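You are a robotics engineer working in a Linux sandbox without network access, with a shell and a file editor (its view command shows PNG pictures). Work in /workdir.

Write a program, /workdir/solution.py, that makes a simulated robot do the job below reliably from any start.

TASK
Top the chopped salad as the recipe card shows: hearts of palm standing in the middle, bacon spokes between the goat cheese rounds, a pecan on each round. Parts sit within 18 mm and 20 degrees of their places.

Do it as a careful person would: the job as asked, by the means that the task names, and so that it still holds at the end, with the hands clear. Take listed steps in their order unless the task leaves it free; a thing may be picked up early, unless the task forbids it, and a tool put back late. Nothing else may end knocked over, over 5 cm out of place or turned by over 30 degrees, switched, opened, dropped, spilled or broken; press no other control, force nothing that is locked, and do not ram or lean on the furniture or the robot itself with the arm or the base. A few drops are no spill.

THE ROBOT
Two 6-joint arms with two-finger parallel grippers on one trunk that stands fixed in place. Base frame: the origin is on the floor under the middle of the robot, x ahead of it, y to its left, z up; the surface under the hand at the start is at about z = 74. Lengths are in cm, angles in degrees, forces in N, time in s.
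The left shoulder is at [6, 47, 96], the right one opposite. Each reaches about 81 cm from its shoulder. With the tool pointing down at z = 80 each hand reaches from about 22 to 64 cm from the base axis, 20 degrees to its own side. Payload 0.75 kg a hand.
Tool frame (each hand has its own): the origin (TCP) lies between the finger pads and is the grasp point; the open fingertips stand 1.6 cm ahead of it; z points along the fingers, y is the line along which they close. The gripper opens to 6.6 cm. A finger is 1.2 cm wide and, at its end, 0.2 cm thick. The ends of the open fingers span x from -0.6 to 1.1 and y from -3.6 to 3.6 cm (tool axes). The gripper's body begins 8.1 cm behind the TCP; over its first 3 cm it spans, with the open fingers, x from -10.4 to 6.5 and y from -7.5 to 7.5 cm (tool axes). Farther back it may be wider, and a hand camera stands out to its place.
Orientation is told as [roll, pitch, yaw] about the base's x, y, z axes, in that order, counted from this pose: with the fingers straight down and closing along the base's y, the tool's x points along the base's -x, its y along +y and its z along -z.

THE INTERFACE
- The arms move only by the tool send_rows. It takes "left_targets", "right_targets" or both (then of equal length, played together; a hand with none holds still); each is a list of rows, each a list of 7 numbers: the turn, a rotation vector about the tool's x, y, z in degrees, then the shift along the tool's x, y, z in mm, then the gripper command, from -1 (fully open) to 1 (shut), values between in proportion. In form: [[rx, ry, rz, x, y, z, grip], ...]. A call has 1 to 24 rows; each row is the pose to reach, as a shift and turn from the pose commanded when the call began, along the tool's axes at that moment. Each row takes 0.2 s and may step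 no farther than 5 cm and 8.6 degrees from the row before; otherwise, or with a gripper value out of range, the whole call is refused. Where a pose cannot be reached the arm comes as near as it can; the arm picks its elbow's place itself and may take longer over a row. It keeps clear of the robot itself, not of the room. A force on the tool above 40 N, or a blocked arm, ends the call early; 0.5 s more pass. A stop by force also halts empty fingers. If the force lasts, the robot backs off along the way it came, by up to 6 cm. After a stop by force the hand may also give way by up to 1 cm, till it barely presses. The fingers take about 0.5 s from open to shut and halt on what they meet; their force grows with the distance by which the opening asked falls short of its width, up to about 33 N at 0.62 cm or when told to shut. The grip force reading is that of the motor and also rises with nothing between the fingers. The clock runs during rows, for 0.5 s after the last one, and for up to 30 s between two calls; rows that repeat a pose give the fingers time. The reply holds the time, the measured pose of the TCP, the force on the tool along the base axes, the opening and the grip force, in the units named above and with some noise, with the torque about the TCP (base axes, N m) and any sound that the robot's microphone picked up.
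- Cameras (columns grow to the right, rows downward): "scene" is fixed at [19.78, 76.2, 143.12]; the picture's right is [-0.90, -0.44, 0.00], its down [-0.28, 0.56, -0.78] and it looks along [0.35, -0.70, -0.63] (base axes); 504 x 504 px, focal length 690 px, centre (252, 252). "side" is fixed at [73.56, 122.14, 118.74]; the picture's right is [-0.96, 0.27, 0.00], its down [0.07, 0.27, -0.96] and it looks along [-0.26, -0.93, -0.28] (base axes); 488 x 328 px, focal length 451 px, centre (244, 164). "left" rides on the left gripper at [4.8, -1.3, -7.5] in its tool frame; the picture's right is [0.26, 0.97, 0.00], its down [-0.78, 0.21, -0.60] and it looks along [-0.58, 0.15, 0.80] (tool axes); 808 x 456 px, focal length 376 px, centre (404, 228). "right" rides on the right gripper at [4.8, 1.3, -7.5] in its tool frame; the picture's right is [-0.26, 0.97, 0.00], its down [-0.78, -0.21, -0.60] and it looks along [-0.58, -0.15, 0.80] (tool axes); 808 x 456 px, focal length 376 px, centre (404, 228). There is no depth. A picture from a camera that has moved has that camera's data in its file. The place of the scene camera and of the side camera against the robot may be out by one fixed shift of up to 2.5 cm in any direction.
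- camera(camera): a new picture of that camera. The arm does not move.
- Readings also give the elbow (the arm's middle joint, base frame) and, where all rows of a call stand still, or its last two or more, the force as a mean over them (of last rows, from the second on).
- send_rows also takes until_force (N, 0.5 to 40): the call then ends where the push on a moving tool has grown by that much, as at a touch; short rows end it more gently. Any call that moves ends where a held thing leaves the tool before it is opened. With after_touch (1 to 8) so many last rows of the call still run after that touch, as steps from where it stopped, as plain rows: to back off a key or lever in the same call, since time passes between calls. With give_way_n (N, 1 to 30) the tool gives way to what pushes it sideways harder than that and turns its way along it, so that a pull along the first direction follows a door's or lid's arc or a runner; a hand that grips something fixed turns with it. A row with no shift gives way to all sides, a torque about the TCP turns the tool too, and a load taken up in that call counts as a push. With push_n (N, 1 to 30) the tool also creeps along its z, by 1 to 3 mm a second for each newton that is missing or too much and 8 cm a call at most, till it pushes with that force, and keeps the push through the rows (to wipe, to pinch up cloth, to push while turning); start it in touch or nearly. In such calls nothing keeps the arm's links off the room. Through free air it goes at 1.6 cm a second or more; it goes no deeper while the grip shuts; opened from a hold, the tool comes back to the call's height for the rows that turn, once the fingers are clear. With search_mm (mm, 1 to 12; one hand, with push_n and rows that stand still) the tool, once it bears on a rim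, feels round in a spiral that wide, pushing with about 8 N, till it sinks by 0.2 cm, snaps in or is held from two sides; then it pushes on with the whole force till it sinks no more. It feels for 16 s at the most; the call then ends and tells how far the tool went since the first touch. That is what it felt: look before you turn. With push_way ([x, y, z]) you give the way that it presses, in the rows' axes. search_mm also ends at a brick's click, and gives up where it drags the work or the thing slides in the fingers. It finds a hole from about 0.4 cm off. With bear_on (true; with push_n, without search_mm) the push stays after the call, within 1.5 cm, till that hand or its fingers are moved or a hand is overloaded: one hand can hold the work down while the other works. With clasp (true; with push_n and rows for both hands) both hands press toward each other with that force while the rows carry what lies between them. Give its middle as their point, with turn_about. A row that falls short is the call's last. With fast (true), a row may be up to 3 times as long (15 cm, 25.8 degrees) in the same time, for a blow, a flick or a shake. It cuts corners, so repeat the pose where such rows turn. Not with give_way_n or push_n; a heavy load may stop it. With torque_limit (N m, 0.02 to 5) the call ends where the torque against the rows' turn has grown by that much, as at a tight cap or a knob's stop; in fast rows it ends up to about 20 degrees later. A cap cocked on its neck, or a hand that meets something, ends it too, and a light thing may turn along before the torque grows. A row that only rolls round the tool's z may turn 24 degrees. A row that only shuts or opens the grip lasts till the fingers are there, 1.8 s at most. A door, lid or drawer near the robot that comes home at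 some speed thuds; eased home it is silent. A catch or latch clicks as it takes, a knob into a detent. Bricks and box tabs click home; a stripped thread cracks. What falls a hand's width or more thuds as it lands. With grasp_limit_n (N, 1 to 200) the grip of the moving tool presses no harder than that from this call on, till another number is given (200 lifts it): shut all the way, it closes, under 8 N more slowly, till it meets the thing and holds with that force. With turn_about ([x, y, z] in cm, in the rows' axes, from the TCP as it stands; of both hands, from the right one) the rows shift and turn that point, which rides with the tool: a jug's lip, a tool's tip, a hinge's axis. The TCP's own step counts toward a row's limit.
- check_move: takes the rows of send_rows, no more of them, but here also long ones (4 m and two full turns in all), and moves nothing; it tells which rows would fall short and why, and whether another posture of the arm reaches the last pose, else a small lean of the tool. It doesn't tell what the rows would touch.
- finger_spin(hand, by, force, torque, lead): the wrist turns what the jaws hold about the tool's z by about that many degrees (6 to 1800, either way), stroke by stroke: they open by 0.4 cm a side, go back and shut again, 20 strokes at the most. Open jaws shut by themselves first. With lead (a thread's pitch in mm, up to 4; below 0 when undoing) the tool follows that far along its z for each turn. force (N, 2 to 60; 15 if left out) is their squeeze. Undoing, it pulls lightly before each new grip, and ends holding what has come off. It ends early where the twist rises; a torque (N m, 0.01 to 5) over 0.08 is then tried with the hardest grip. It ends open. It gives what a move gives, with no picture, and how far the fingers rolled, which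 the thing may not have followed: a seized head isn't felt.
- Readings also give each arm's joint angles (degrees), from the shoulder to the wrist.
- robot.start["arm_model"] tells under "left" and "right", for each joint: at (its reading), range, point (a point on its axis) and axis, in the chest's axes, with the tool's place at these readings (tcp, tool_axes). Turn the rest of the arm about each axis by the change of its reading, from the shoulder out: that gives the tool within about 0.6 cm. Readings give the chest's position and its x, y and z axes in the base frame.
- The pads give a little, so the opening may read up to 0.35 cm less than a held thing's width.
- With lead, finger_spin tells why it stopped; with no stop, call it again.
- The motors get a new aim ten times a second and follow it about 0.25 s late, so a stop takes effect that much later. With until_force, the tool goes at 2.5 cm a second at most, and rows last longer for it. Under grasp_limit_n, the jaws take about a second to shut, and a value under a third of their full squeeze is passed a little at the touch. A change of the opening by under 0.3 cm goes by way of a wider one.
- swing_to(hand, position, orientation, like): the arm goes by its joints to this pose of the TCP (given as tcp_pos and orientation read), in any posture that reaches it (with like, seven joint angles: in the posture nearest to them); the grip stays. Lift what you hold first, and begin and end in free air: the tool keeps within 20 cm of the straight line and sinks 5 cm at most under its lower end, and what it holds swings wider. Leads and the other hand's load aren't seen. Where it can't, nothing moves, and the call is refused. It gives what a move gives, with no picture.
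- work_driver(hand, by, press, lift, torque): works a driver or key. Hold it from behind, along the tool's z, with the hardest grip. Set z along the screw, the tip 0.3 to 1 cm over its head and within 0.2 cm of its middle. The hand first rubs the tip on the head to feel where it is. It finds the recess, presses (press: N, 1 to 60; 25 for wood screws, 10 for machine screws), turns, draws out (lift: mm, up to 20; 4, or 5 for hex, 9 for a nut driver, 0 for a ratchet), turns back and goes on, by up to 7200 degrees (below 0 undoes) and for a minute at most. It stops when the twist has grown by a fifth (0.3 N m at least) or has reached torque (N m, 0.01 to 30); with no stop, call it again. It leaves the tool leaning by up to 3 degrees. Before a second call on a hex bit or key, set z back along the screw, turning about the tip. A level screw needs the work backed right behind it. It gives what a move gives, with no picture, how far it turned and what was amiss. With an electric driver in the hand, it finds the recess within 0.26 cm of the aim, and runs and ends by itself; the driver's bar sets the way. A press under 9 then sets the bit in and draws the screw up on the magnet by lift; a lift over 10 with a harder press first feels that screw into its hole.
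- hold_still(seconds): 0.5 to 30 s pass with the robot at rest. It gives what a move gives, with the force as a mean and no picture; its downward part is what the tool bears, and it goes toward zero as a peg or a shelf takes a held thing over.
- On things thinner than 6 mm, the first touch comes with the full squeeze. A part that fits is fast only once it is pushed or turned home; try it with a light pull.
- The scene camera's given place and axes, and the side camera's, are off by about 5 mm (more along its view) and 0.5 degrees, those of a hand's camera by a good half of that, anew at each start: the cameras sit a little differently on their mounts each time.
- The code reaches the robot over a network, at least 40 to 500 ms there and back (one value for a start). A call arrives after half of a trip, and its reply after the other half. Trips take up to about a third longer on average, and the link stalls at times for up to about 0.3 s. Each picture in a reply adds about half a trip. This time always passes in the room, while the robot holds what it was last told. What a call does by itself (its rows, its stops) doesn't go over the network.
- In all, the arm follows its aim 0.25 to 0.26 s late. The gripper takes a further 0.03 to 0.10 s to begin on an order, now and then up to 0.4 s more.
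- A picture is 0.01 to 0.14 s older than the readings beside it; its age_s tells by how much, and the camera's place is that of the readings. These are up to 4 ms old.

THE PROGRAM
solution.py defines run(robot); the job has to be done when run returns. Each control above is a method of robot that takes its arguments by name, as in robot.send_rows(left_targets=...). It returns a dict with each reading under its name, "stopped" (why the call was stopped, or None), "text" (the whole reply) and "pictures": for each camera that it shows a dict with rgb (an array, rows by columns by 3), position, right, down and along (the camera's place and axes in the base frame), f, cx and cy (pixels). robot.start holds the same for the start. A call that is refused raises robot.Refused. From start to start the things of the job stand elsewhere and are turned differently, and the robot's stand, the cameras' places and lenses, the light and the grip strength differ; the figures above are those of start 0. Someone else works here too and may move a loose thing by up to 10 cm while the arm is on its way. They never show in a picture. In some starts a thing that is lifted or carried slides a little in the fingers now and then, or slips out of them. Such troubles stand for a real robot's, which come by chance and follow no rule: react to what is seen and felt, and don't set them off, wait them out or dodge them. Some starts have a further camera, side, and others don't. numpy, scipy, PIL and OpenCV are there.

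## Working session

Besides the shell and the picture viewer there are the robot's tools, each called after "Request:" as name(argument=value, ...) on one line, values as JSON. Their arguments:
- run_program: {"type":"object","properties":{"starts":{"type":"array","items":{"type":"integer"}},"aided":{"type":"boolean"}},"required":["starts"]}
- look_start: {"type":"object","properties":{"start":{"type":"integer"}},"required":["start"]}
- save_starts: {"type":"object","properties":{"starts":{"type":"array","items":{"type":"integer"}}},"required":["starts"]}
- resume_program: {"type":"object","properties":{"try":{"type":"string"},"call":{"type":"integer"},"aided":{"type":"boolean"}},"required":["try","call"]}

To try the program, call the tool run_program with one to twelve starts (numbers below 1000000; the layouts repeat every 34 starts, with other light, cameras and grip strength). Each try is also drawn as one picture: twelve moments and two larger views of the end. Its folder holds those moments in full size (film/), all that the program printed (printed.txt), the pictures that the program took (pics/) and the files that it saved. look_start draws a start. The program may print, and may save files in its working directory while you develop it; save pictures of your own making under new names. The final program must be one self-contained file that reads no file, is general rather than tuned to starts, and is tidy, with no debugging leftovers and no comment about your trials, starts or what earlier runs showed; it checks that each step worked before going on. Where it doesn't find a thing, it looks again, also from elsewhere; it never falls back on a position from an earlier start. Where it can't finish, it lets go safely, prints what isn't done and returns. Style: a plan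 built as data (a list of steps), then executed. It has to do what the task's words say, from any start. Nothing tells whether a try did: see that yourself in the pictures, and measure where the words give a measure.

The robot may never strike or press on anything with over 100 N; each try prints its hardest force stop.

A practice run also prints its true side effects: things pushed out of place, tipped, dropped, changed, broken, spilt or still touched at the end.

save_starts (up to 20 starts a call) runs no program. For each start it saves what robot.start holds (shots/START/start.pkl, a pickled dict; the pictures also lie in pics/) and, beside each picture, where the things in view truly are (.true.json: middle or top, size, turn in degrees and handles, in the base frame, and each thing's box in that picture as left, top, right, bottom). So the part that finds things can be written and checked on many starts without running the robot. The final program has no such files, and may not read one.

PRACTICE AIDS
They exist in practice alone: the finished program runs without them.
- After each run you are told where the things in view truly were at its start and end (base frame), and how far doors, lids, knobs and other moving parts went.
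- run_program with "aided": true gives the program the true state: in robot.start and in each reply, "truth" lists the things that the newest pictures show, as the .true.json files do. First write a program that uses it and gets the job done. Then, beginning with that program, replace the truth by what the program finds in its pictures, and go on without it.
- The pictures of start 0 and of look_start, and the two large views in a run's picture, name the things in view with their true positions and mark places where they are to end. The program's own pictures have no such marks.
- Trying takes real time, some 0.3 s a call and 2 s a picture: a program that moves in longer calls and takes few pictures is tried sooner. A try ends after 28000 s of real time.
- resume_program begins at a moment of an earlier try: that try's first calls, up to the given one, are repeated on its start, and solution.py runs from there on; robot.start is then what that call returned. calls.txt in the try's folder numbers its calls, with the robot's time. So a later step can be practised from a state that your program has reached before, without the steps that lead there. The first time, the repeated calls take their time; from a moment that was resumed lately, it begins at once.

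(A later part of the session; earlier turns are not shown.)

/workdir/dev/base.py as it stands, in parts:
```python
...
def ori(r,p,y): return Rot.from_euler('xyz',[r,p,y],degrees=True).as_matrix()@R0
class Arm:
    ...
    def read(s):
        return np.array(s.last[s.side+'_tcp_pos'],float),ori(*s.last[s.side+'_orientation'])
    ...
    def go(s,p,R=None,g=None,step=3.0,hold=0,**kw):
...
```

Request:
run_program(starts=[0], aided=true)

```text
start 0: the program ran to its end; ended at 15 s after 13 calls; force stops 0; side effects: none; picture: runs/004_start0/film.png
truly, at the start (base frame, cm): salad plate middle [54.5, 5.0, 75.4], turned -90.0 degrees; heart of palm piece middle [26.7, 13.6, 75.3], turned -11.0 degrees; heart of palm piece middle [53.0, 26.6, 76.3], turned 159.0 degrees; heart of palm piece middle [35.4, 15.3, 75.3], turned -135.0 degrees; bacon strip middle [57.5, -40.4, 74.5], turned 45.0 degrees; bacon strip middle [50.2, -13.0, 75.5], turned 84.0 degrees; bacon strip middle [51.8, -29.4, 75.5], turned 80.0 degrees; goat cheese round middle [63.0, 42.7, 75.8], turned -9.0 degrees; goat cheese round middle [61.0, 35.8, 75.8], turned -21.0 degrees; goat cheese round middle [59.0, 28.9, 75.8], turned -13.0 degrees; candied pecan middle [45.1, -15.5, 75.5], turned 27.0 degrees; candied pecan middle [46.3, -23.5, 75.5], turned -5.0 degrees; candied pecan middle [46.0, -31.9, 75.5], turned 178.0 degrees; white prep board middle [51.0, -23.5, 74.5], turned -90.0 degrees; maple prep board middle [57.2, 36.9, 74.5], turned -106.0 degrees
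truly, at the end (base frame, cm): salad plate middle [54.5, 5.0, 75.4], turned -90.0 degrees; heart of palm piece middle [26.7, 13.6, 75.3], turned -11.0 degrees; heart of palm piece middle [53.0, 26.6, 76.3], turned 159.0 degrees; heart of palm piece middle [35.4, 15.3, 75.3], turned -135.0 degrees; bacon strip middle [57.5, -40.4, 74.5], turned 45.0 degrees; bacon strip middle [50.2, -13.0, 75.5], turned 84.0 degrees; bacon strip middle [51.8, -29.4, 75.5], turned 80.0 degrees; goat cheese round middle [63.0, 42.7, 75.8], turned -9.0 degrees; goat cheese round middle [61.0, 35.8, 75.8], turned -21.0 degrees; goat cheese round middle [59.0, 28.9, 75.8], turned -13.0 degrees; candied pecan middle [45.1, -15.5, 75.5], turned 27.0 degrees; candied pecan middle [46.3, -23.5, 75.5], turned -5.0 degrees; candied pecan middle [46.0, -31.9, 75.5], turned 178.0 degrees; white prep board middle [51.0, -23.5, 74.5], turned -90.0 degrees
75.3], 'size': [2.4, 2.4, 2.6], 'yaw': -11.0, 'tilt': 0, 'foot_top_z': [74.0, 76.6]}, {'name': 'heart of palm piece', 'centre': [53.0, 26.6, 76.3], 'size': [2.4, 2.4, 2.6], 'yaw': 159.0, 'tilt': 0, 'foot_top_z': [75.0, 77.6]}, {'name': 'heart of palm piece', 'centre': [35.4, 15.3, 75.3], 'size': [2.4, 2.4, 2.6], 'yaw': -135.0, 'tilt': 0, 'foot_top_z': [74.0, 76.6]}, {'name': 'bacon strip', 'centre': [57.5, -40.4, 74.5], 'size': [6.2, 2.2, 1.0], 'yaw': 45.0, 'tilt': 0, 'foot_top_z': [74.0, 75.0]}, {'name': 'bacon strip', 'centre': [50.2, -13.0, 75.5], 'size': [6.2, 2.2, 1.0], 'yaw': 84.0, 'tilt': 0, 'foot_top_z': [75.0, 76.0]}, {'name': 'bacon strip', 'centre': [51.8, -29.4, 75.5], 'size': [6.2, 2.2, 1.0], 'yaw': 80.0, 'tilt': 0, 'foot_top_z': [75.0, 76.0]}, {'name': 'goat cheese round', 'centre': [63.0, 42.7, 75.8], 'size': [3.8, 3.8, 1.6], 'yaw':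 -9.0, 'tilt': 0, 'foot_top_z': [75.0, 76.6]}, {'name': 'goat cheese round', 'centre': [61.0, 35.8, 75.8], 'size': [3.8, 3.8, 1.6], 'yaw': -21.0, 'tilt': 0, 'foot_top_z': [75.0, 76.6]}, {'name': 'goat cheese round', 'centre': [59.0, 28.9, 75.8], 'size': [3.8, 3.8, 1.6], 'yaw': -13.0, 'tilt': 0, 'foot_top_z': [75.0, 76.6]}, {'name': 'candied pecan', 'centre': [45.1, -15.5, 75.5], 'size': [3.6, 2.1, 0.9], 'yaw': 27.0, 'tilt': 0, 'foot_top_z': [75.0, 75.9]}, {'name': 'candied pecan', 'centre': [46.3, -23.5, 75.5], 'size': [3.6, 2.1, 0.9], 'yaw': -5.0, 'tilt': 0, 'foot_top_z': [75.0, 75.9]}, {'name': 'candied pecan', 'centre': [46.0, -31.9, 75.5], 'size': [3.6, 2.1, 0.9], 'yaw': 178.0, 'tilt': 0, 'foot_top_z': [75.0, 75.9]}, {'name': 'white prep board', 'centre': [51.0, -23.5, 74.5], 'size': [23.0, 17.0, 1.0], 'yaw': -90.0, 'tilt': 0, 'foot_top_z': [74.0, 75.0]}], 'pictures': {}}
clock: 14.7
left_tcp_pos: [29.49, 13.16, 107.12]
left_orientation: [0.3, -0.1, -9.8]
left_contact_force: [3.3, -4.7, 1.9]
left_mean force: [3.66, -5.27, 1.65]
left_moment: [-0.07, -0.09, -0.04]
left_width: 6.6
left_finger_force: 0.0
left_joint angles: [55.4, 10.6, 0.0, 74.2, -0.2, 95.4, 45.5]
left_elbow: [12.58, 37.6, 124.73]
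right_tcp_pos: [35.06, -29.99, 99.82]
right_orientation: [0.1, 0.4, -0.1]
right_contact_force: [0.8, 0.9, 0.0]
right_mean force: [2.22, 1.48, 0.23]
right_moment: [-0.08, 0.05, -0.01]
right_width: 6.61
right_finger_force: 0.0
right_joint angles: [30.2, -2.8, 0.0, 105.2, 0.3, 78.0, 30.2]
right_elbow: [10.09, -44.89, 126.27]
chest position: [0.02, 0.01, 95.98]
chest axes: [[1.0, 0.0, 0.0], [0.0, 1.0, 0.0], [0.0, 0.0, 1.0]]
```

```bash
cd /workdir/runs/004_start0; ls . pics film; cut -c1-260 printed.txt | head -70; cat calls.txt
```

```text
.:
calls.txt
film
film.png
pics
printed.txt
solution.py

film:
00_0s.png
01_0s.png
02_6s.png
03_6s.png
04_6s.png
05_6s.png
06_12s.png
07_12s.png
08_12s.png
09_12s.png
10_15s.png
11_15s.png

pics:
000_left.json
000_left.png
000_right.json
000_right.png
000_scene.json
000_scene.png
000_side.json
000_side.png
003_left.json
003_left.png
006_left.json
006_left.png
008_left.json
008_left.png
010_left.json
010_left.png
013_left.json
013_left.png
['Refused', 'start']
go right [ 35 -30 100] 6 -> [35.21, -29.91, 99.9] [0.0, 0.3, -0.1] F [3.3, 2.2, 2.1] w 6.61 0.1 None [] t 1.9 1.5
clock: 1.9
left_tcp_pos: [32.32, 14.3, 103.86]
left_orientation: [0.9, 0.6, -0.2]
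left_contact_force: [-0.9, 0.2, 0.5]
left_moment: [-0.07, 0.05, -0.04]
left_width: 6.6
left_finger_force: 0.0
left_joint angles: [51.2, 12.5, 0.0, 77.7, 0.0, 90.8, 51.0]
left_elbow: [13.73, 37.14, 123.94]
right_tcp_pos: [35.21, -29.91, 99.9]
right_orientation: [0.0, 0.3, -0.1]
right_contact_force: [3.3, 2.2, 2.1]
right_moment: [-0.06, 0.02, -0.02]
right_width: 6.61
right_finger_force: 0.1
right_joint angles: [30.2, -2.5, 0.0, 104.8, 0.2, 78.0, 30.2]
right_elbow: [10.12, -44.6, 126.37]
right joints allow a turn about the tool's z of: [140.0, -200.0]
chest position: [0.02, 0.01, 95.98]
chest axes: [[1.0, 0.0, 0.0], [0.0, 1.0, 0.0], [0.0, 0.0, 1.0]]
['stopped', 'text', 'clock', 'left_tcp_pos', 'left_orientation', 'left_contact_force', 'left_moment', 'left_width', 'left_finger_force', 'left_joint angles', 'left_elbow', 'right_tcp_pos', 'right_orientation', 'right_contact_force', 'right_moment', 'right_widt
go left [52  2 98] 8 -> [51.56, 1.86, 97.7] [0.2, -29.5, -10.1] F [-5.8, 8.8, -1.2] w 6.6 0.0 None [] t 4.3 1.5
taken
['stopped', 'text', 'taken', 'truth', 'pictures']
go left [62 -8 92] 8 -> [52.59, 1.0, 97.77] [-0.1, -30.3, -10.1] F [-3.4, 4.2, 0.0] w 6.6 0.0 None [] t 5.6 0.8
go left [66 -8 87] 5 -> [52.86, 1.65, 94.92] [2.2, -27.7, -10.9] F [-15.8, 19.2, -5.2] w 6.6 0.0 None [] t 6.8 1.3
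go left [62  4 98] 8 -> [49.56, 13.2, 106.83] [0.3, -29.6, -9.8] F [7.0, -6.2, 2.5] w 6.6 0.0 None [] t 9.6 1.6
go left [42  4 98] 9 -> [29.52, 13.13, 107.12] [0.3, -0.1, -9.8] F [4.1, -4.1, 1.2] w 6.6 0.1 None [] t 12.4 1.8
{'stopped': None, 'text': 'left hand would fall short: row 1 (row 1: the arm is stretched; short by 25.8 cm and 0.0 degrees; no clear posture reaches the last pose from here)', 'left hand would fall short': 'row 1 (row 1: the arm is stretched; short by 25.8 cm
clock: 14.7
left_tcp_pos: [29.49, 13.16, 107.12]
left_orientation: [0.3, -0.1, -9.8]
left_contact_force: [3.3, -4.7, 1.9]
left_mean force: [3.66, -5.27, 1.65]
left_moment: [-0.07, -0.09, -0.04]
left_width: 6.6
left_finger_force: 0.0
left_joint angles: [55.4, 10.6, 0.0, 74.2, -0.2, 95.4, 45.5]
left_elbow: [12.58, 37.6, 124.73]
right_tcp_pos: [35.06, -29.99, 99.82]
right_orientation: [0.1, 0.4, -0.1]
right_contact_force: [0.8, 0.9, 0.0]
right_mean force: [2.22, 1.48, 0.23]
right_moment: [-0.08, 0.05, -0.01]
right_width: 6.61
right_finger_force: 0.0
right_joint angles: [30.2, -2.8, 0.0, 105.2, 0.3, 78.0, 30.2]
right_elbow: [10.09, -44.89, 126.27]
chest position: [0.02, 0.01, 95.98]
chest axes: [[1.0, 0.0, 0.0], [0.0, 1.0, 0.0], [0.0, 0.0, 1.0]]
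1 1.9 s send_rows
2 4.3 s send_rows
3 4.5 s camera
4 5.6 s send_rows
5 5.8 s camera
6 6.8 s send_rows
7 7.0 s camera
8 9.6 s send_rows
9 9.8 s camera
10 12.4 s send_rows
11 12.6 s camera
12 12.9 s check_move
13 14.7 s hold_still
```

View /workdir/runs/004_start0/film.png

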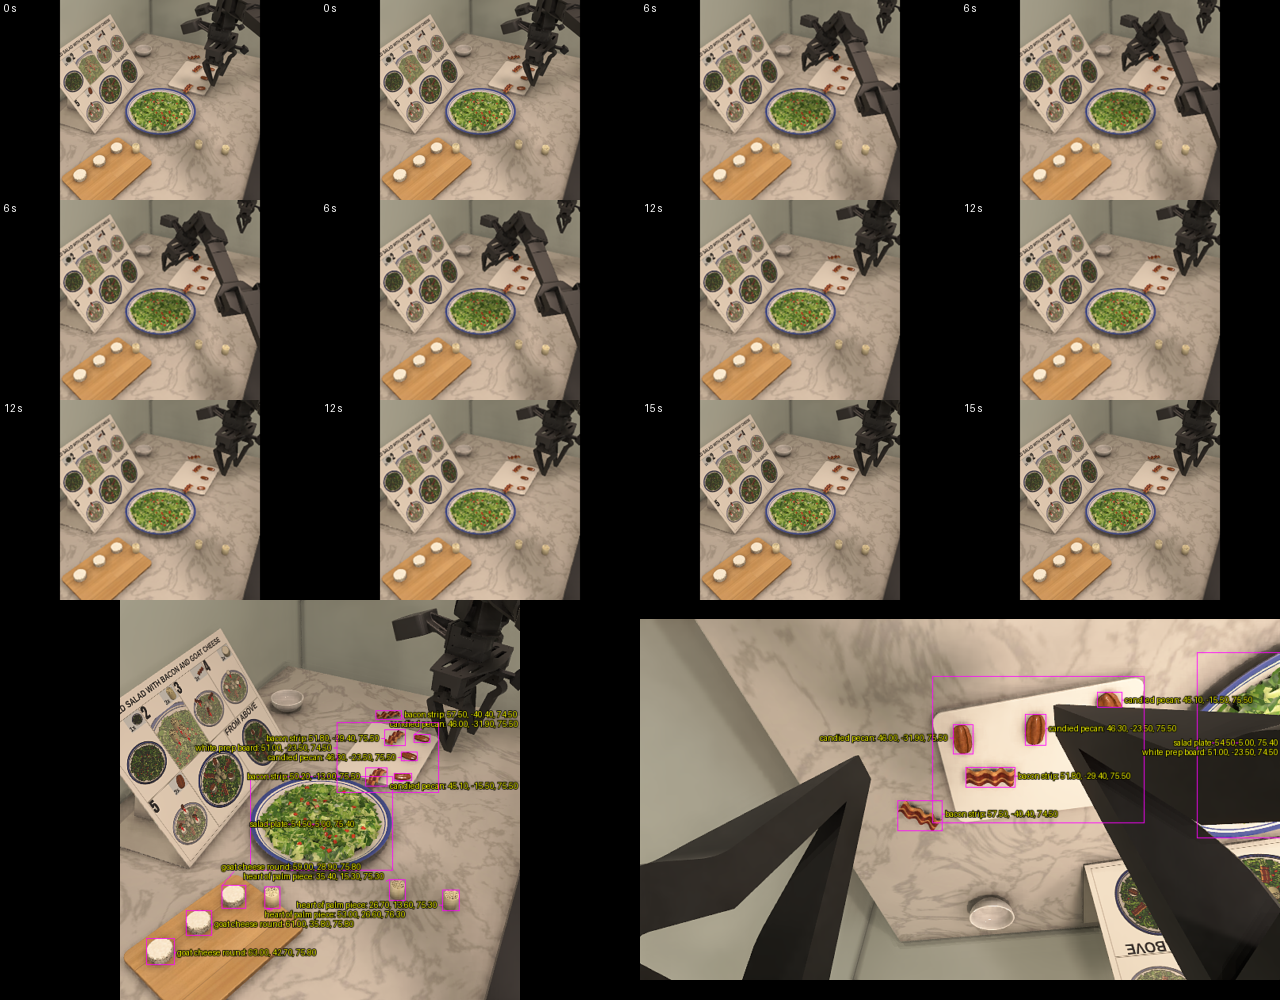

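```bash
cd /workdir; python3 -c "
import cv2,numpy as np
a=[cv2.imread(f'runs/004_start0/pics/{i}_left.png')[::-1,::-1] for i in ('003','008','010','013')]
cv2.imwrite('dev/c1.png',np.vstack([np.hstack(a[:2]),np.hstack(a[2:])]))"; grep -n "hand would" runs/004_start0/printed.txt | cut -c1-500
```

```text
31:{'stopped': None, 'text': 'left hand would fall short: row 1 (row 1: the arm is stretched; short by 25.8 cm and 0.0 degrees; no clear posture reaches the last pose from here)', 'left hand would fall short': 'row 1 (row 1: the arm is stretched; short by 25.8 cm and 0.0 degrees; no clear posture reaches the last pose from here)', 'truth': [{'name': 'salad plate', 'centre': [54.5, 5.0, 75.4], 'size': [27.0, 26.6, 2.8], 'yaw': -90.0, 'tilt': 0, 'foot_top_z': [74.0, 76.8]}, {'name': 'heart of palm
```

View /workdir/dev/c1.png

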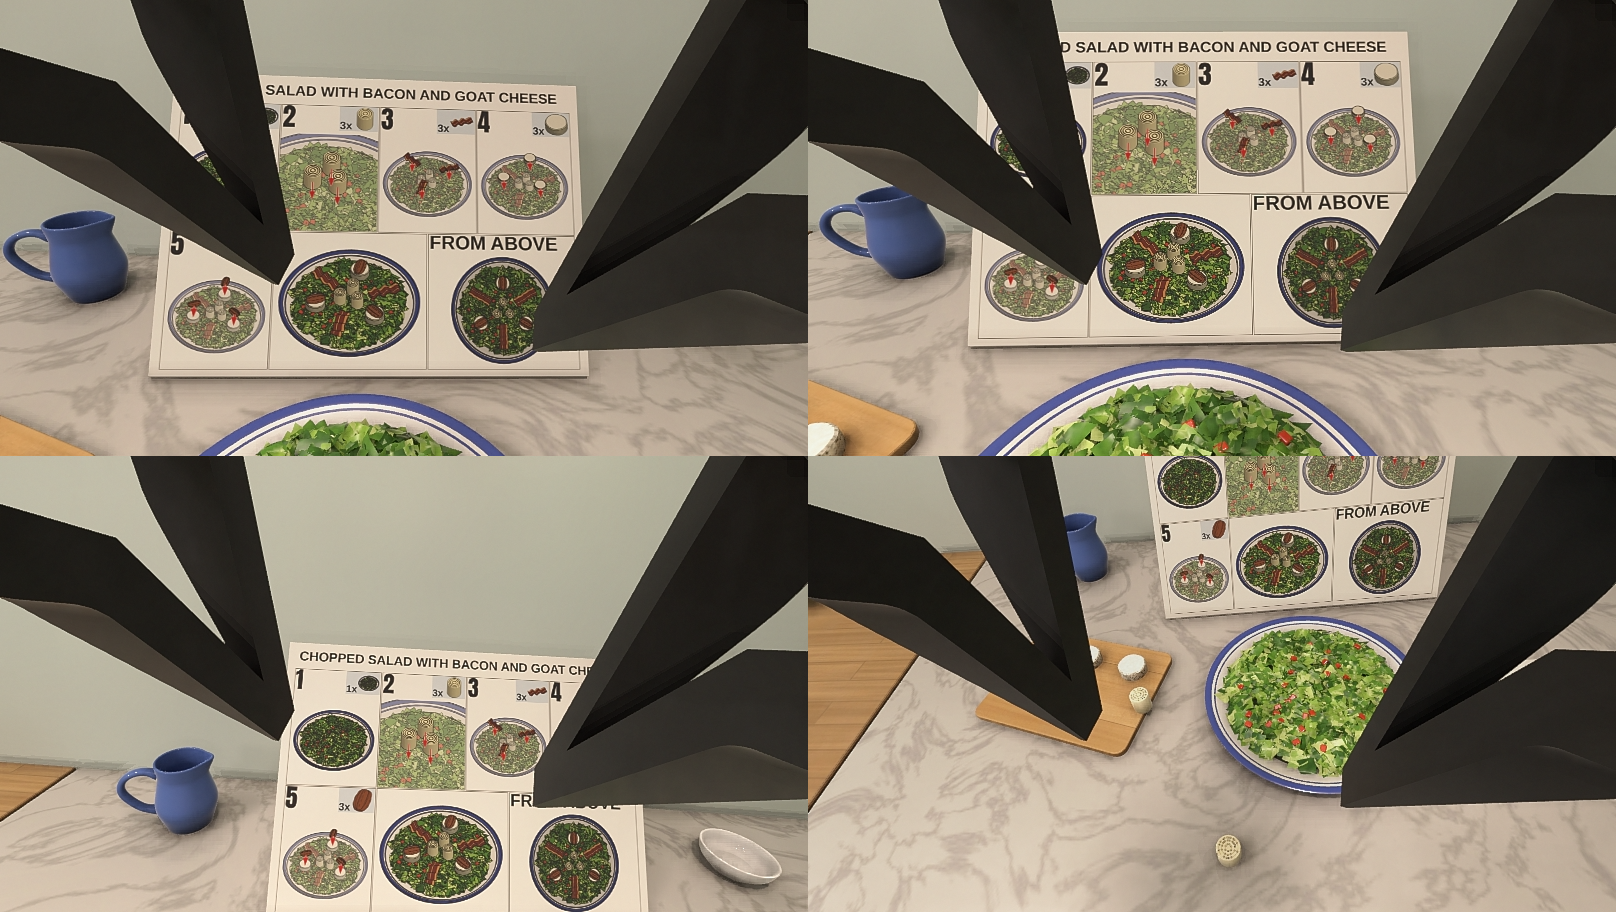

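```bash
cd /workdir; cat dev/base.py > solution.py; cat >> solution.py <<'E'
def run(robot):
    L=Arm(robot,'left'); R=Arm(robot,'right')
    L.go([35,30,100],ori(0,0,0))
    R.go([52,-20,98],ori(0,-20,15)); r=robot.camera(camera='right')
    R.go([62,-17,92],ori(0,-30,20),hold=2); r=robot.camera(camera='right')
    R.go([68,-15,89],ori(0,-35,20),hold=2); r=robot.camera(camera='right')
    R.go([70,-13,88],ori(0,-40,20),hold=2); r=robot.camera(camera='right')
    R.go([45,-15,95],ori(0,-10,20),g=1,hold=2); r=robot.camera(camera='right')
    R.go([45,-15,95],ori(0,-10,20),g=0,hold=2); r=robot.camera(camera='right'); r=robot.camera(camera='side'); r=robot.camera(camera='scene')
E
cat > dev/pnp.py <<'E'
import json,pickle,numpy as np
from scipy.optimize import least_squares
from scipy.spatial.transform import Rotation as Rot
np.set_printoptions(precision=1,suppress=True,linewidth=200)
for s in range(20):
    d=pickle.load(open(f'shots/{s}/start.pkl','rb'))
    for c in ('left','right','scene'):
        p=d['pictures'][c]; T=json.load(open(f'shots/{s}/pics/000_{c}.true.json'))['things']
        H,W=p['rgb'].shape[:2]
        T=[t for t in T if t['size'][0]<7 and t['box'][0]>0 and t['box'][1]>0 and t['box'][2]<W and t['box'][3]<H]
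        if len(T)<4: continue
        X=np.array([t['centre'] for t in T]); u=np.array([[(t['box'][0]+t['box'][2])/2,(t['box'][1]+t['box'][3])/2] for t in T])
        M=np.array([p['right'],p['down'],p['along']])
        o=np.array(d[c+'_tcp_pos']) if c!='scene' else p['position']
        def f(x):
            Rr=Rot.from_rotvec(x[:3],degrees=True).as_matrix()
            pos=o+Rr@(p['position']-o)+x[3:]
            q=(X-pos)@Rr@M.T
            return np.r_[(q[:,:2]/q[:,2:]*p['f']+[p['cx'],p['cy']]-u).ravel(),x[3:]*1]
        r=least_squares(f,np.zeros(6),loss='soft_l1')
        print(s,c,len(T),r.x,'res',np.median(np.abs(r.fun[:-3])).round(1),'before',np.median(np.abs(f(np.zeros(6))[:-3])).round(1))
E
python3 dev/pnp.py
```

```text
Traceback (most recent call last):
  File "/workdir/dev/pnp.py", line 10, in <module>
    T=[t for t in T if t['size'][0]<7 and t['box'][0]>0 and t['box'][1]>0 and t['box'][2]<W and t['box'][3]<H]
                                          ~^^^^^^^
KeyError: 'box'
```

Request:
run_program(starts=[0])

```text
start 0: the program ran to its end; ended at 16 s after 15 calls; force stops 0; side effects: none; picture: runs/005_start0/film.png
truly, at the start (base frame, cm): salad plate middle [54.5, 5.0, 75.4], turned -90.0 degrees; heart of palm piece middle [26.7, 13.6, 75.3], turned -11.0 degrees; heart of palm piece middle [53.0, 26.6, 76.3], turned 159.0 degrees; heart of palm piece middle [35.4, 15.3, 75.3], turned -135.0 degrees; bacon strip middle [57.5, -40.4, 74.5], turned 45.0 degrees; bacon strip middle [50.2, -13.0, 75.5], turned 84.0 degrees; bacon strip middle [51.8, -29.4, 75.5], turned 80.0 degrees; goat cheese round middle [63.0, 42.7, 75.8], turned -9.0 degrees; goat cheese round middle [61.0, 35.8, 75.8], turned -21.0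 degrees; goat cheese round middle [59.0, 28.9, 75.8], turned -13.0 degrees; candied pecan middle [45.1, -15.5, 75.5], turned 27.0 degrees; candied pecan middle [46.3, -23.5, 75.5], turned -5.0 degrees; candied pecan middle [46.0, -31.9, 75.5], turned 178.0 degrees; white prep board middle [51.0, -23.5, 74.5], turned -90.0 degrees; maple prep board middle [57.2, 36.9, 74.5], turned -106.0 degrees
truly, at the end (base frame, cm): salad plate middle [54.5, 5.0, 75.4], turned -90.0 degrees; heart of palm piece middle [26.7, 13.6, 75.3], turned -11.0 degrees; heart of palm piece middle [53.0, 26.6, 76.3], turned 159.0 degrees; heart of palm piece middle [35.4, 15.3, 75.3], turned -135.0 degrees; bacon strip middle [57.5, -40.4, 74.5], turned 45.0 degrees; bacon strip middle [50.2, -13.0, 75.5], turned 84.0 degrees; bacon strip middle [51.8, -29.4, 75.5], turned 80.0 degrees; goat cheese round middle [63.0, 42.7, 75.8], turned -9.0 degrees; goat cheese round middle [61.0, 35.8, 75.8], turned -21.0 degrees; goat cheese round middle [59.0, 28.9, 75.8], turned -13.0 degrees; candied pecan middle [45.1, -15.5, 75.5], turned 27.0 degrees; candied pecan middle [46.3, -23.5, 75.5], turned -5.0 degrees; candied pecan middle [46.0, -31.9, 75.5], turned 178.0 degrees; white prep board middle [51.0, -23.5, 74.5], turned -90.0 degrees; maple prep board middle [57.2, 36.9, 74.5], turned -106.0 degrees; recipe card middle [81.2, 5.4, 87.3], turned -86.0 degrees
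go left [ 35  30 100] 6 -> [35.11, 29.83, 99.82] [0.1, 0.7, 0.2] F [4.5, -2.5, 1.0] w 6.6 0.0 None [] t 1.9 1.6
go right [ 52 -20  98] 5 -> [51.81, -19.98, 98.37] [0.4, -19.9, 14.6] F [-1.3, -0.8, 0.8] w 6.61 0.1 None [] t 3.6 1.2
go right [ 62 -17  92] 7 -> [61.63, -16.99, 91.98] [0.2, -29.5, 20.1] F [-6.2, -3.3, -0.4] w 6.61 0.0 None [] t 6.1 2.1
go right [ 68 -15  89] 5 -> [67.89, -14.83, 89.02] [0.1, -34.6, 20.1] F [-7.5, -3.9, -0.5] w 6.61 0.0 None [] t 8.1 1.2
go right [ 70 -13  88] 3 -> [70.03, -12.87, 87.89] [0.4, -39.6, 19.8] F [-2.1, -0.3, 0.7] w 6.61 0.1 None [] t 9.8 1.0
go right [ 45 -15  95] 11 -> [45.22, -14.85, 94.41] [-0.4, -9.5, 20.4] F [6.0, 5.0, -1.0] w 0.0 23.4 None [] t 13.0 2.1
go right [ 45 -15  95] 3 -> [45.12, -14.93, 94.4] [-0.4, -9.2, 20.1] F [5.0, 3.9, 0.6] w 3.3 0.0 None [] t 14.8 1.7
```

```bash
cd /workdir; sed -i "s/if t\['size'\]\[0\]<7 and/if 'box' in t and t['size'][0]<7 and/" dev/pnp.py; python3 dev/pnp.py; ls runs/005_start0/pics/*.png;  python3 -c "
import cv2,numpy as np,glob
f=sorted(glob.glob('runs/005_start0/pics/*_right.png'))[3:]
a=[cv2.imread(i)[::-1,::-1] for i in f]
cv2.imwrite('dev/c1.png',np.vstack([np.hstack(a[:2]),np.hstack(a[2:])]))"; grep -h -o '{"name": "recipe card[^}]*}' shots/*/pics/*.true.json | sort | uniq | head -20;  grep -h -o '"name": "[^"]*"' shots/*/pics/*.true.json | sort | uniq -c
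```

```text
0 left 5 [ 5.6 -1.2 -2.9  1.1  0.5 -0.6] res 0.4 before 22.5
0 right 5 [-1.1 -2.2  3.8  0.1  0.6 -0.2] res 0.3 before 12.6
0 scene 12 [-0.2 -0.1 -0.5  0.   0.9  1.3] res 0.1 before 4.7
1 left 5 [-2.4 -1.4  1.1 -0.6 -1.3  0.2] res 0.3 before 10.3
1 right 4 [-0.2  0.1  3.2 -0.1 -0.8 -0.3] res 1.2 before 1.1
1 scene 12 [-0.9  0.  -0.2  0.1 -1.3  0.7] res 0.1 before 9.6
2 right 6 [ 0.2 -4.6  0.3  0.6  0.1 -0.3] res 0.3 before 24.7
2 scene 12 [ 0.1 -0.3  0.1  1.1 -0.6  0.9] res 0.2 before 6.8
3 left 6 [-0.3  0.5 -2.6  0.1 -0.2 -0. ] res 0.1 before 8.8
3 right 5 [-1.1 -2.4 -4.1  0.3 -0.   0.6] res 0.2 before 16.0
3 scene 12 [ 0.2  0.4  0.   0.  -0.6 -0.2] res 0.2 before 1.3
4 left 8 [ 1.7 -1.5 -0.2  0.3 -0.1 -0.2] res 0.3 before 11.6
4 right 5 [ 4.5  2.3 -2.6 -0.6  0.3  0.3] res 0.1 before 18.4
4 scene 12 [-0.2 -0.3 -0.1 -1.   0.6  1.1] res 0.2 before 2.9
5 left 5 [-1.5  3.6 -5.3  0.1 -2.4  0.4] res 0.8 before 32.5
5 right 5 [ 0.8  1.8 -6.1 -0.  -0.4 -0.1] res 1.0 before 23.5
5 scene 12 [-0.3 -0.5  0.1  1.   0.5  0.8] res 0.2 before 5.5
6 left 6 [ 0.9  1.2  8.7  0.2  0.3 -0.1] res 0.4 before 33.3
6 right 5 [-0.4 -0.4  0.5 -0.1 -0.3  0.4] res 0.1 before 4.3
6 scene 12 [-0.3  0.2 -0.  -1.4  0.5  0.9] res 0.2 before 3.5
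7 left 5 [-0.6  1.  -4.2 -0.3  0.4 -0.1] res 0.5 before 9.7
7 right 4 [2.9 0.  1.2 0.  0.6 0.5] res 0.2 before 11.9
7 scene 12 [ 0.2  0.3  0.2  0.2 -0.5  1.1] res 0.2 before 1.2
8 left 7 [ 3.6  2.4  3.8  1.1 -2.7  0.6] res 0.6 before 10.0
8 right 7 [-2.6 -0.6  2.5  0.2 -0.2 -0.5] res 0.7 before 5.6
8 scene 10 [-0.2 -0.4  0.   0.2  0.1 -0.4] res 0.3 before 2.8
9 right 6 [-0.3  0.4  3.6  0.3 -0.3 -0.1] res 0.2 before 4.3
9 scene 11 [-0.  -0.4 -0.1  1.3 -1.5  0.5] res 0.1 before 6.1
10 left 6 [-3.2  2.7  2.6 -0.7 -0.4 -0.1] res 0.2 before 13.4
10 right 4 [-7.8 -3.1  5.8  0.8 -0.2  0.2] res 0.3 before 29.9
10 scene 12 [-0.6  0.1 -0.2  0.4  0.1  1.1] res 0.1 before 6.4
11 left 6 [-0.6 -0.8 -1.2 -0.3 -0.5 -0. ] res 0.3 before 6.3
11 right 5 [-2.9 -3.9 -2.2  0.6 -0.1 -0.6] res 0.2 before 19.3
11 scene 12 [-0.2 -0.2  0.   0.3  1.2  1. ] res 0.2 before 4.0
12 left 5 [-2.1 -0.2  2.  -0.3 -0.1 -0.2] res 0.2 before 8.6
12 right 5 [ 1.2 -1.2 -0.8 -0.4  0.4 -0. ] res 0.3 before 4.0
12 scene 11 [-0.6 -0.1 -0.3 -0.3 -1.   0.5] res 0.2 before 5.8
13 left 8 [-3.2 -3.6 -3.8 -0.6 -0.3 -0.2] res 1.1 before 23.0
13 right 6 [-1.8 -0.   1.3  0.1 -0.5 -0.2] res 0.6 before 8.1
13 scene 12 [-0.8 -0.2 -0.1  0.4  1.5  0.5] res 0.1 before 4.3
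14 left 5 [2.3 3.4 1.8 0.9 0.5 0. ] res 0.4 before 14.5
14 right 6 [-2.9 -0.6  3.6  0.8  0.2 -0.4] res 0.2 before 10.2
14 scene 12 [-0.6  0.2 -0.4  0.3 -0.8  0.6] res 0.1 before 9.4
15 left 6 [-3.2  2.9  2.9  0.4 -1.   0.5] res 1.2 before 16.2
15 right 5 [-0.9  0.9  0.8  1.3  0.5  0.3] res 0.7 before 6.9
15 scene 12 [-0.3  0.2 -0.  -0.1  0.8  0.4] res 0.2 before 1.3
16 left 5 [ 0.8 -0.6 -2.8  0.2  0.4  0.1] res 0.2 before 5.5
16 right 7 [-1.8 -2.5  4.1  0.5  1.3  0.3] res 0.9 before 20.1
16 scene 12 [ 0.   0.4 -0.5 -0.7  0.5  0.4] res 0.2 before 6.2
17 left 5 [-2.4  2.4  0.4 -0.5  0.5 -0. ] res 0.4 before 15.6
17 right 6 [-0.4 -0.9  1.9  0.2 -0.1  0.1] res 0.1 before 6.5
17 scene 12 [ 0.3 -0.2  0.2 -0.8 -0.2  0.7] res 0.2 before 1.8
18 left 5 [-1.1  0.  -3.2  0.4 -0.1 -0.2] res 0.2 before 12.4
18 right 5 [-0.1 -0.3 -0.9 -0.  -0.4  0.1] res 0.6 before 4.6
18 scene 12 [-0.2  0.5  0.1 -1.4  1.   0.4] res 0.2 before 4.7
19 left 6 [-0.3 -4.5 -1.2 -1.6 -1.2 -2.3] res 0.4 before 10.9
19 right 5 [ 0.4 -0.3 -0.6  0.6 -0.2  0. ] res 0.2 before 2.8
19 scene 12 [-0.3  0.1  0.1  1.4  0.6  0.6] res 0.2 before 4.5
runs/005_start0/pics/000_left.png
runs/005_start0/pics/000_right.png
runs/005_start0/pics/000_scene.png
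runs/005_start0/pics/000_side.png
runs/005_start0/pics/003_right.png
runs/005_start0/pics/006_right.png
runs/005_start0/pics/008_right.png
runs/005_start0/pics/010_right.png
runs/005_start0/pics/013_right.png
runs/005_start0/pics/015_right.png
runs/005_start0/pics/016_side.png
runs/005_start0/pics/017_scene.png
    476 "name": "bacon strip"
    480 "name": "candied pecan"
    480 "name": "goat cheese round"
    480 "name": "heart of palm piece"
    136 "name": "maple prep board"
    160 "name": "salad plate"
    156 "name": "white prep board"
```

View /workdir/dev/c1.png

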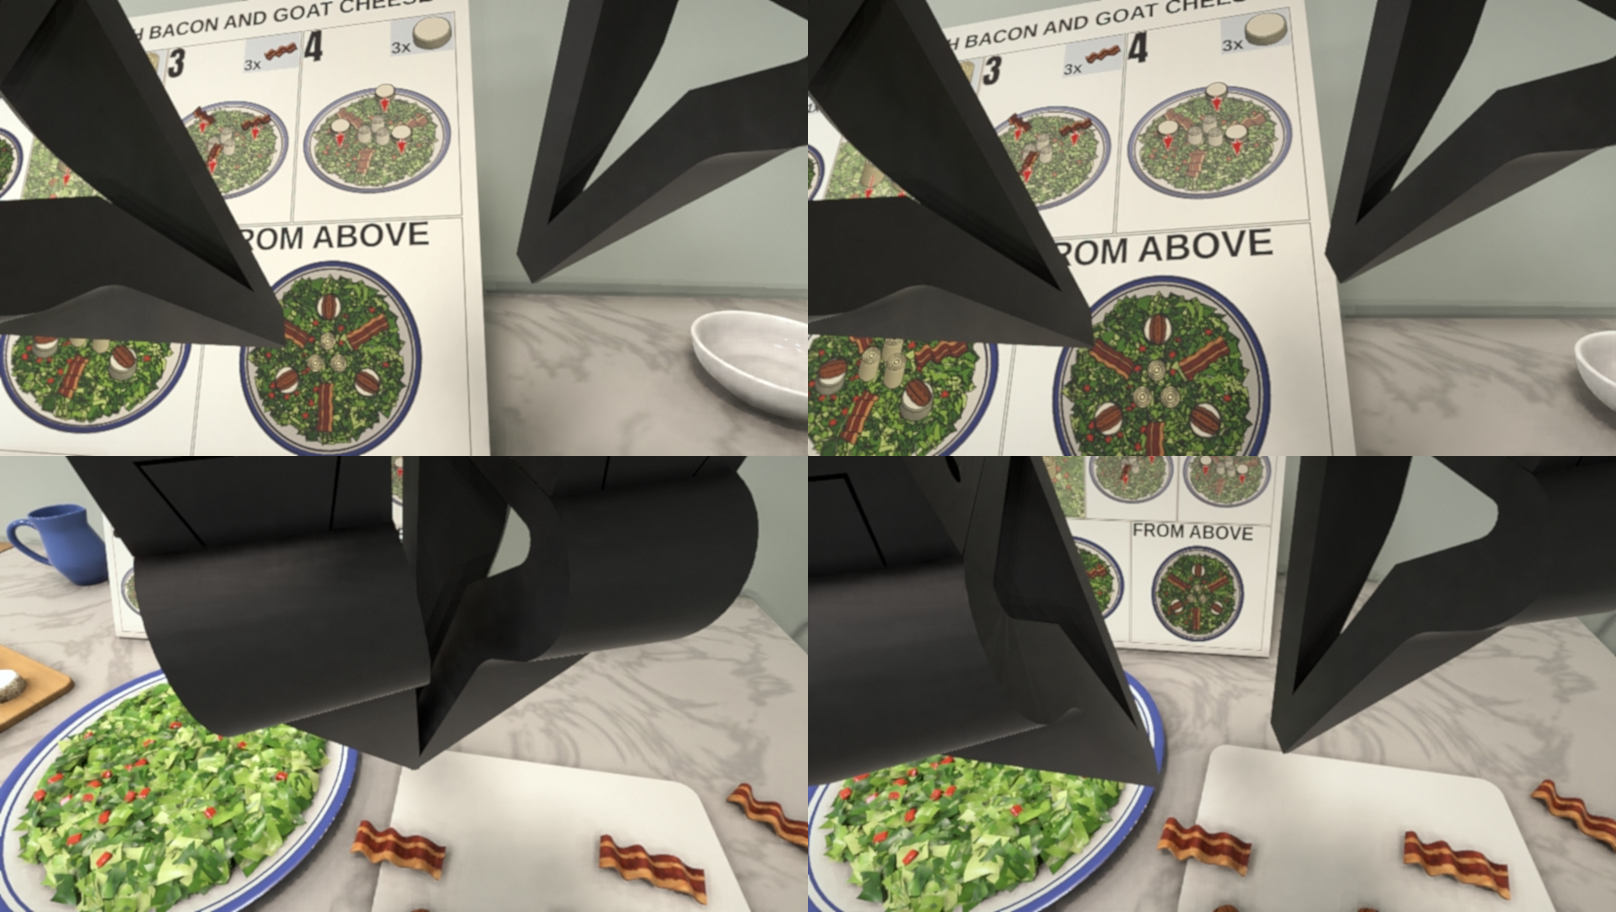

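```bash
cd /workdir; cat > dev/card2.py <<'E'
import cv2,numpy as np,json
from scipy.optimize import least_squares
out=[]
for n in ('006','008','010'):
    im=cv2.imread(f'runs/005_start0/pics/{n}_right.png'); c=json.load(open(f'runs/005_start0/pics/{n}_right.json'))
    f=im.astype(float); m=((f[...,0]-f[...,2])>14)&((f[...,0]-f[...,1])>12)&(f.sum(2)<330)
    k,lab,st,ce=cv2.connectedComponentsWithStats(cv2.dilate(m.astype(np.uint8),np.ones((5,5))))
    o=[i for i in np.argsort(-st[:,4]) if i][:4]
    print(n,[(st[i].tolist()) for i in o])
cv2.imwrite('dev/c1.png',np.hstack([cv2.resize(cv2.imread('runs/005_start0/pics/008_right.png')[::-1,::-1][210:456,210:470],None,fx=3.5,fy=3.5,interpolation=cv2.INTER_CUBIC),cv2.resize(cv2.imread('runs/005_start0/pics/006_right.png')[::-1,::-1][180:426,250:510],None,fx=3.5,fy=3.5,interpolation=cv2.INTER_CUBIC)]))
E
python3 dev/card2.py
```

```text
006 [[402, 72, 133, 144, 2821], [598, 90, 111, 28, 934], [802, 283, 6, 15, 83]]
008 [[385, 0, 185, 196, 4543], [615, 22, 193, 102, 2711], [784, 276, 24, 53, 426]]
010 [[344, 0, 183, 182, 3203], [616, 0, 63, 115, 1452], [543, 0, 21, 111, 1015], [790, 258, 18, 54, 414]]
```

View /workdir/dev/c1.png

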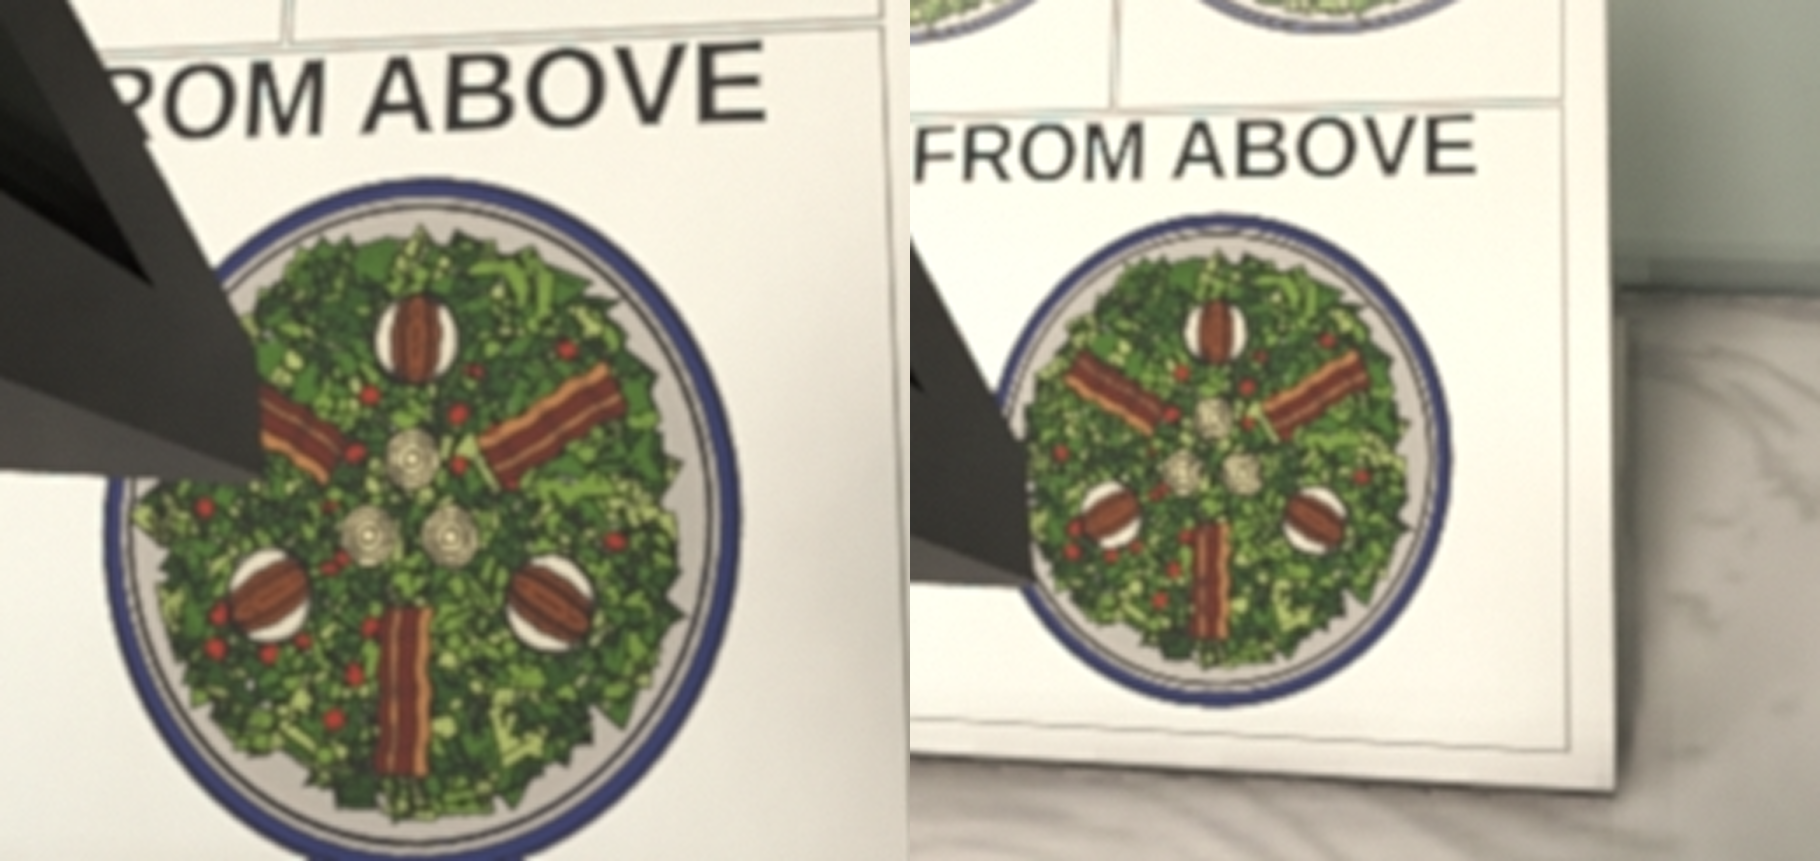

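```bash
cd /workdir; cat > dev/card3.py <<'E'
import cv2,numpy as np,json,pickle
from scipy.optimize import least_squares
np.set_printoptions(precision=2,suppress=True,linewidth=200)
im=cv2.imread('dev/c1.png')[:,:910]
f=cv2.GaussianBlur(im,(0,0),1.5).astype(float)
# outer rim edge by rays
pts=[]
for a in np.radians(np.arange(0,360,3)):
    r=np.arange(270,380,.5); x=422+r*np.cos(a); y=525+r*np.sin(a)
    if y.max()>858 or (x[-1]<270 and y[-1]<500): continue
    v=cv2.remap(f.astype(np.float32),x[None].astype(np.float32),y[None].astype(np.float32),1)[0].sum(1)
    i=np.nonzero(v<450)[0][-1]; pts.append((x[i],y[i]))
pts=np.array(pts)
ch=np.array([(417,339),(270,595),(551,604)]); pa=np.array([(412,460),(369,535),(449,537)])
bi=np.array([(338,462),(406,607)]); bo=np.array([(402,775),(617,384)])
def H(x,p):
    q=(p-[422,525])/24.; d=1+q@x[6:8]; return (q@x[:4].reshape(2,2).T+x[4:6])/d[:,None]
def pol(r,a): a=np.radians(a); return np.c_[r*np.cos(a),r*np.sin(a)]
def res(x):
    return np.r_[np.linalg.norm(H(x,pts),axis=1)-13.3,(H(x,ch)-pol(x[8],[0,120,240])).ravel(),(H(x,pa)-pol(x[9],[0,120,240])).ravel(),(H(x,bi)-pol(x[10],[60,180])).ravel(),(H(x,bo)-pol(x[11],[180,300])).ravel()]
r=least_squares(res,[0,-1,-1,0,0,0,0,0,7,2,3.5,10]); x=r.x
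print(x,np.abs(r.fun).max(),r.fun[-20:])
tom=np.array([(567,350),(477,372),(371,396),(458,414),(355,453),(459,465),(205,508),(330,507),(340,560),(329,570),(616,541),(220,614),(216,648),(269,654),(302,641),(372,628),(354,675),(335,719)])
print(H(x,tom).round(1).tolist())
# rectified real salads
ims=[]
for s in (0,1,2,3,5,8,13,20):
    d=pickle.load(open(f'shots/{s}/start.pkl','rb')); p=d['pictures']['scene']
    t=[t for t in json.load(open(f'shots/{s}/pics/000_scene.true.json'))['things'] if t['name']=='salad plate'][0]
    a=np.radians(t['yaw']+90); g=np.linspace(15,-15,400); Y,X=np.meshgrid(g,g)
    P=np.stack([t['centre'][0]+X*np.cos(a)-Y*np.sin(a),t['centre'][1]+X*np.sin(a)+Y*np.cos(a),X*0+76.3],-1)-p['position']
    u=P@p['right']/(P@p['along'])*p['f']+p['cx']; v=P@p['down']/(P@p['along'])*p['f']+p['cy']
    o=cv2.remap(p['rgb'][:,:,::-1],u.astype(np.float32),v.astype(np.float32),cv2.INTER_CUBIC)
    for q in H(x,tom): cv2.circle(o,(int(200-q[1]*400/30),int(200-q[0]*400/30)),8,(255,0,255),1)
    ims.append(o)
cv2.imwrite('dev/c2.png',np.vstack([np.hstack(ims[:4]),np.hstack(ims[4:])]))
E
python3 dev/card3.py
```

```text
[ 0.01 -0.91 -1.   -0.03 -0.55 -0.51  0.    0.    6.69  1.93  3.63  9.7 ] 0.04111372784508364 [-0.01 -0.03  0.03 -0.03 -0.04 -0.04 -0.01  0.01 -0.    0.02 -0.02  0.03  0.    0.    0.    0.04  0.02 -0.03  0.03 -0.  ]
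[[6.2, -6.3], [5.4, -2.6], [4.4, 1.9], [3.7, -1.9], [2.2, 2.4], [1.7, -2.0], [-0.0, 8.8], [0.1, 3.4], [-1.9, 2.9], [-2.3, 3.3], [-1.0, -8.4], [-4.1, 7.9], [-5.4, 7.9], [-5.5, 5.7], [-5.0, 4.3], [-4.4, 1.4], [-6.2, 2.1], [-7.8, 2.8]]
```

View /workdir/dev/c2.png

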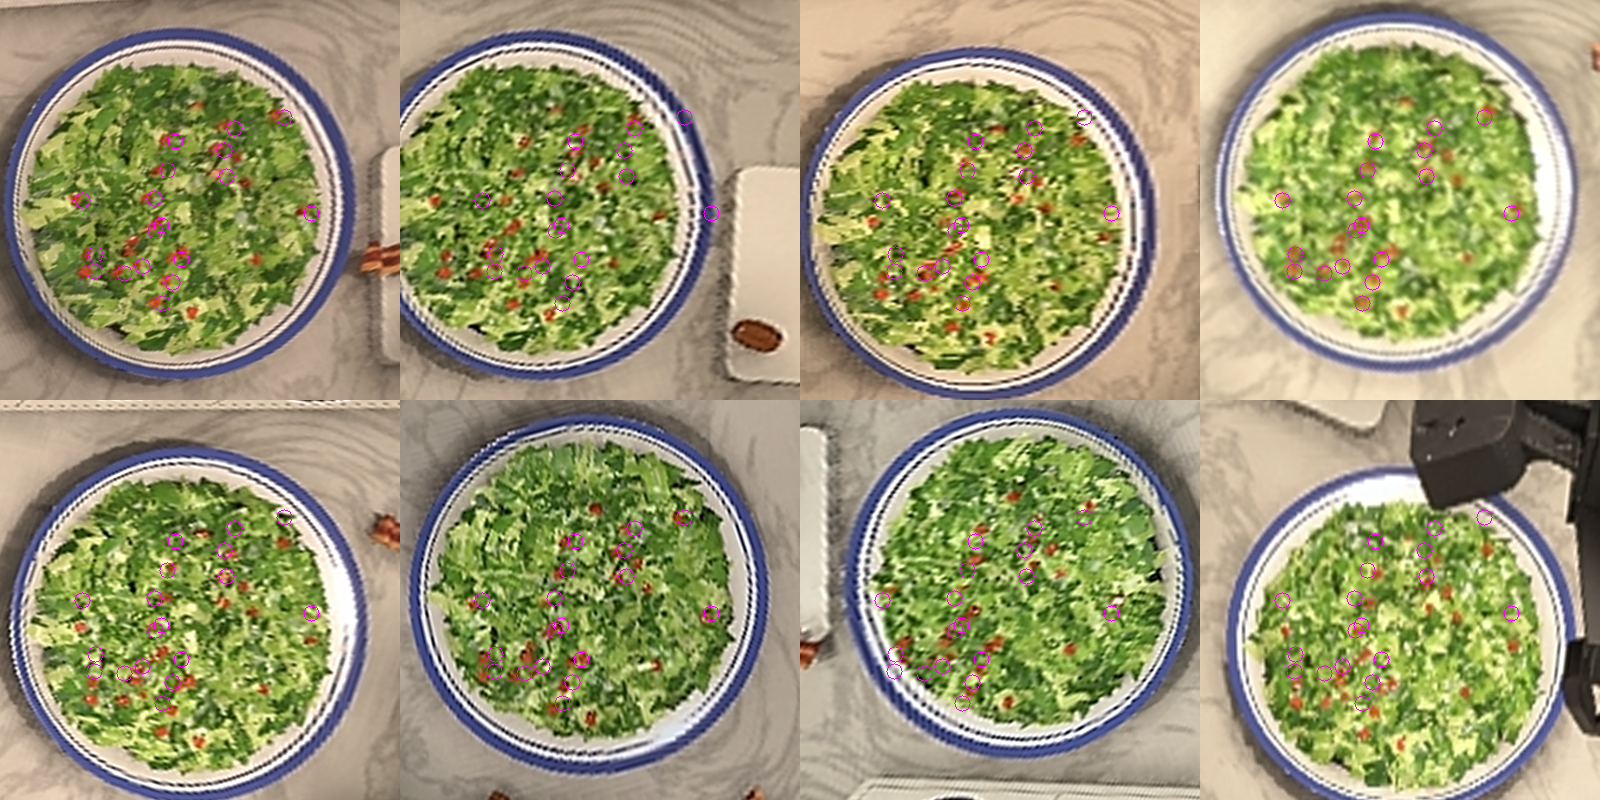

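```bash
cd /workdir; cat >> dev/base.py <<'E'
    def resync(s):
        s.p,s.R=s.read()
def truth(r,name):
    return [t for t in r['truth'] if name in t['name']]
E
cat dev/base.py > solution.py; cat >> solution.py <<'E'
def run(robot):
    L=Arm(robot,'left'); R=Arm(robot,'right')
    L.R=ori(0,0,0); R.R=ori(0,0,0)
    R.go([30,-35,100],ori(0,0,0))
    c=np.array(truth(robot.start,'plate')[0]['centre'])
    d=np.array([-0.8,0.6,0]); O=ori(0,0,-37)
    L.go([*(c+d*18)[:2],82],O,g=1,hold=1)
    print('--- stiffness on table')
    for z in (77,76.5,76,75.5,75,74.5,74,75,75.5,76,76.5,77): L.go([*(c+d*18)[:2],z],hold=1)
    for r in (18,0,4,8,10,11,12,13):
        L.go([*L.p[:2],81]); L.go([*(c+d*r)[:2],81],hold=1)
        print('r',r)
        o=L.go([*(c+d*r)[:2],73],step=.4,until_force=5)
        if r==18: print(o['text'])
        L.resync(); L.R=O
        L.go(L.p+[0,0,0],hold=1)
        t=truth(o,'plate')[0]; print(t['centre'],t['tilt'])
    L.go([*L.p[:2],85])
E
```

```text
(no output)
```

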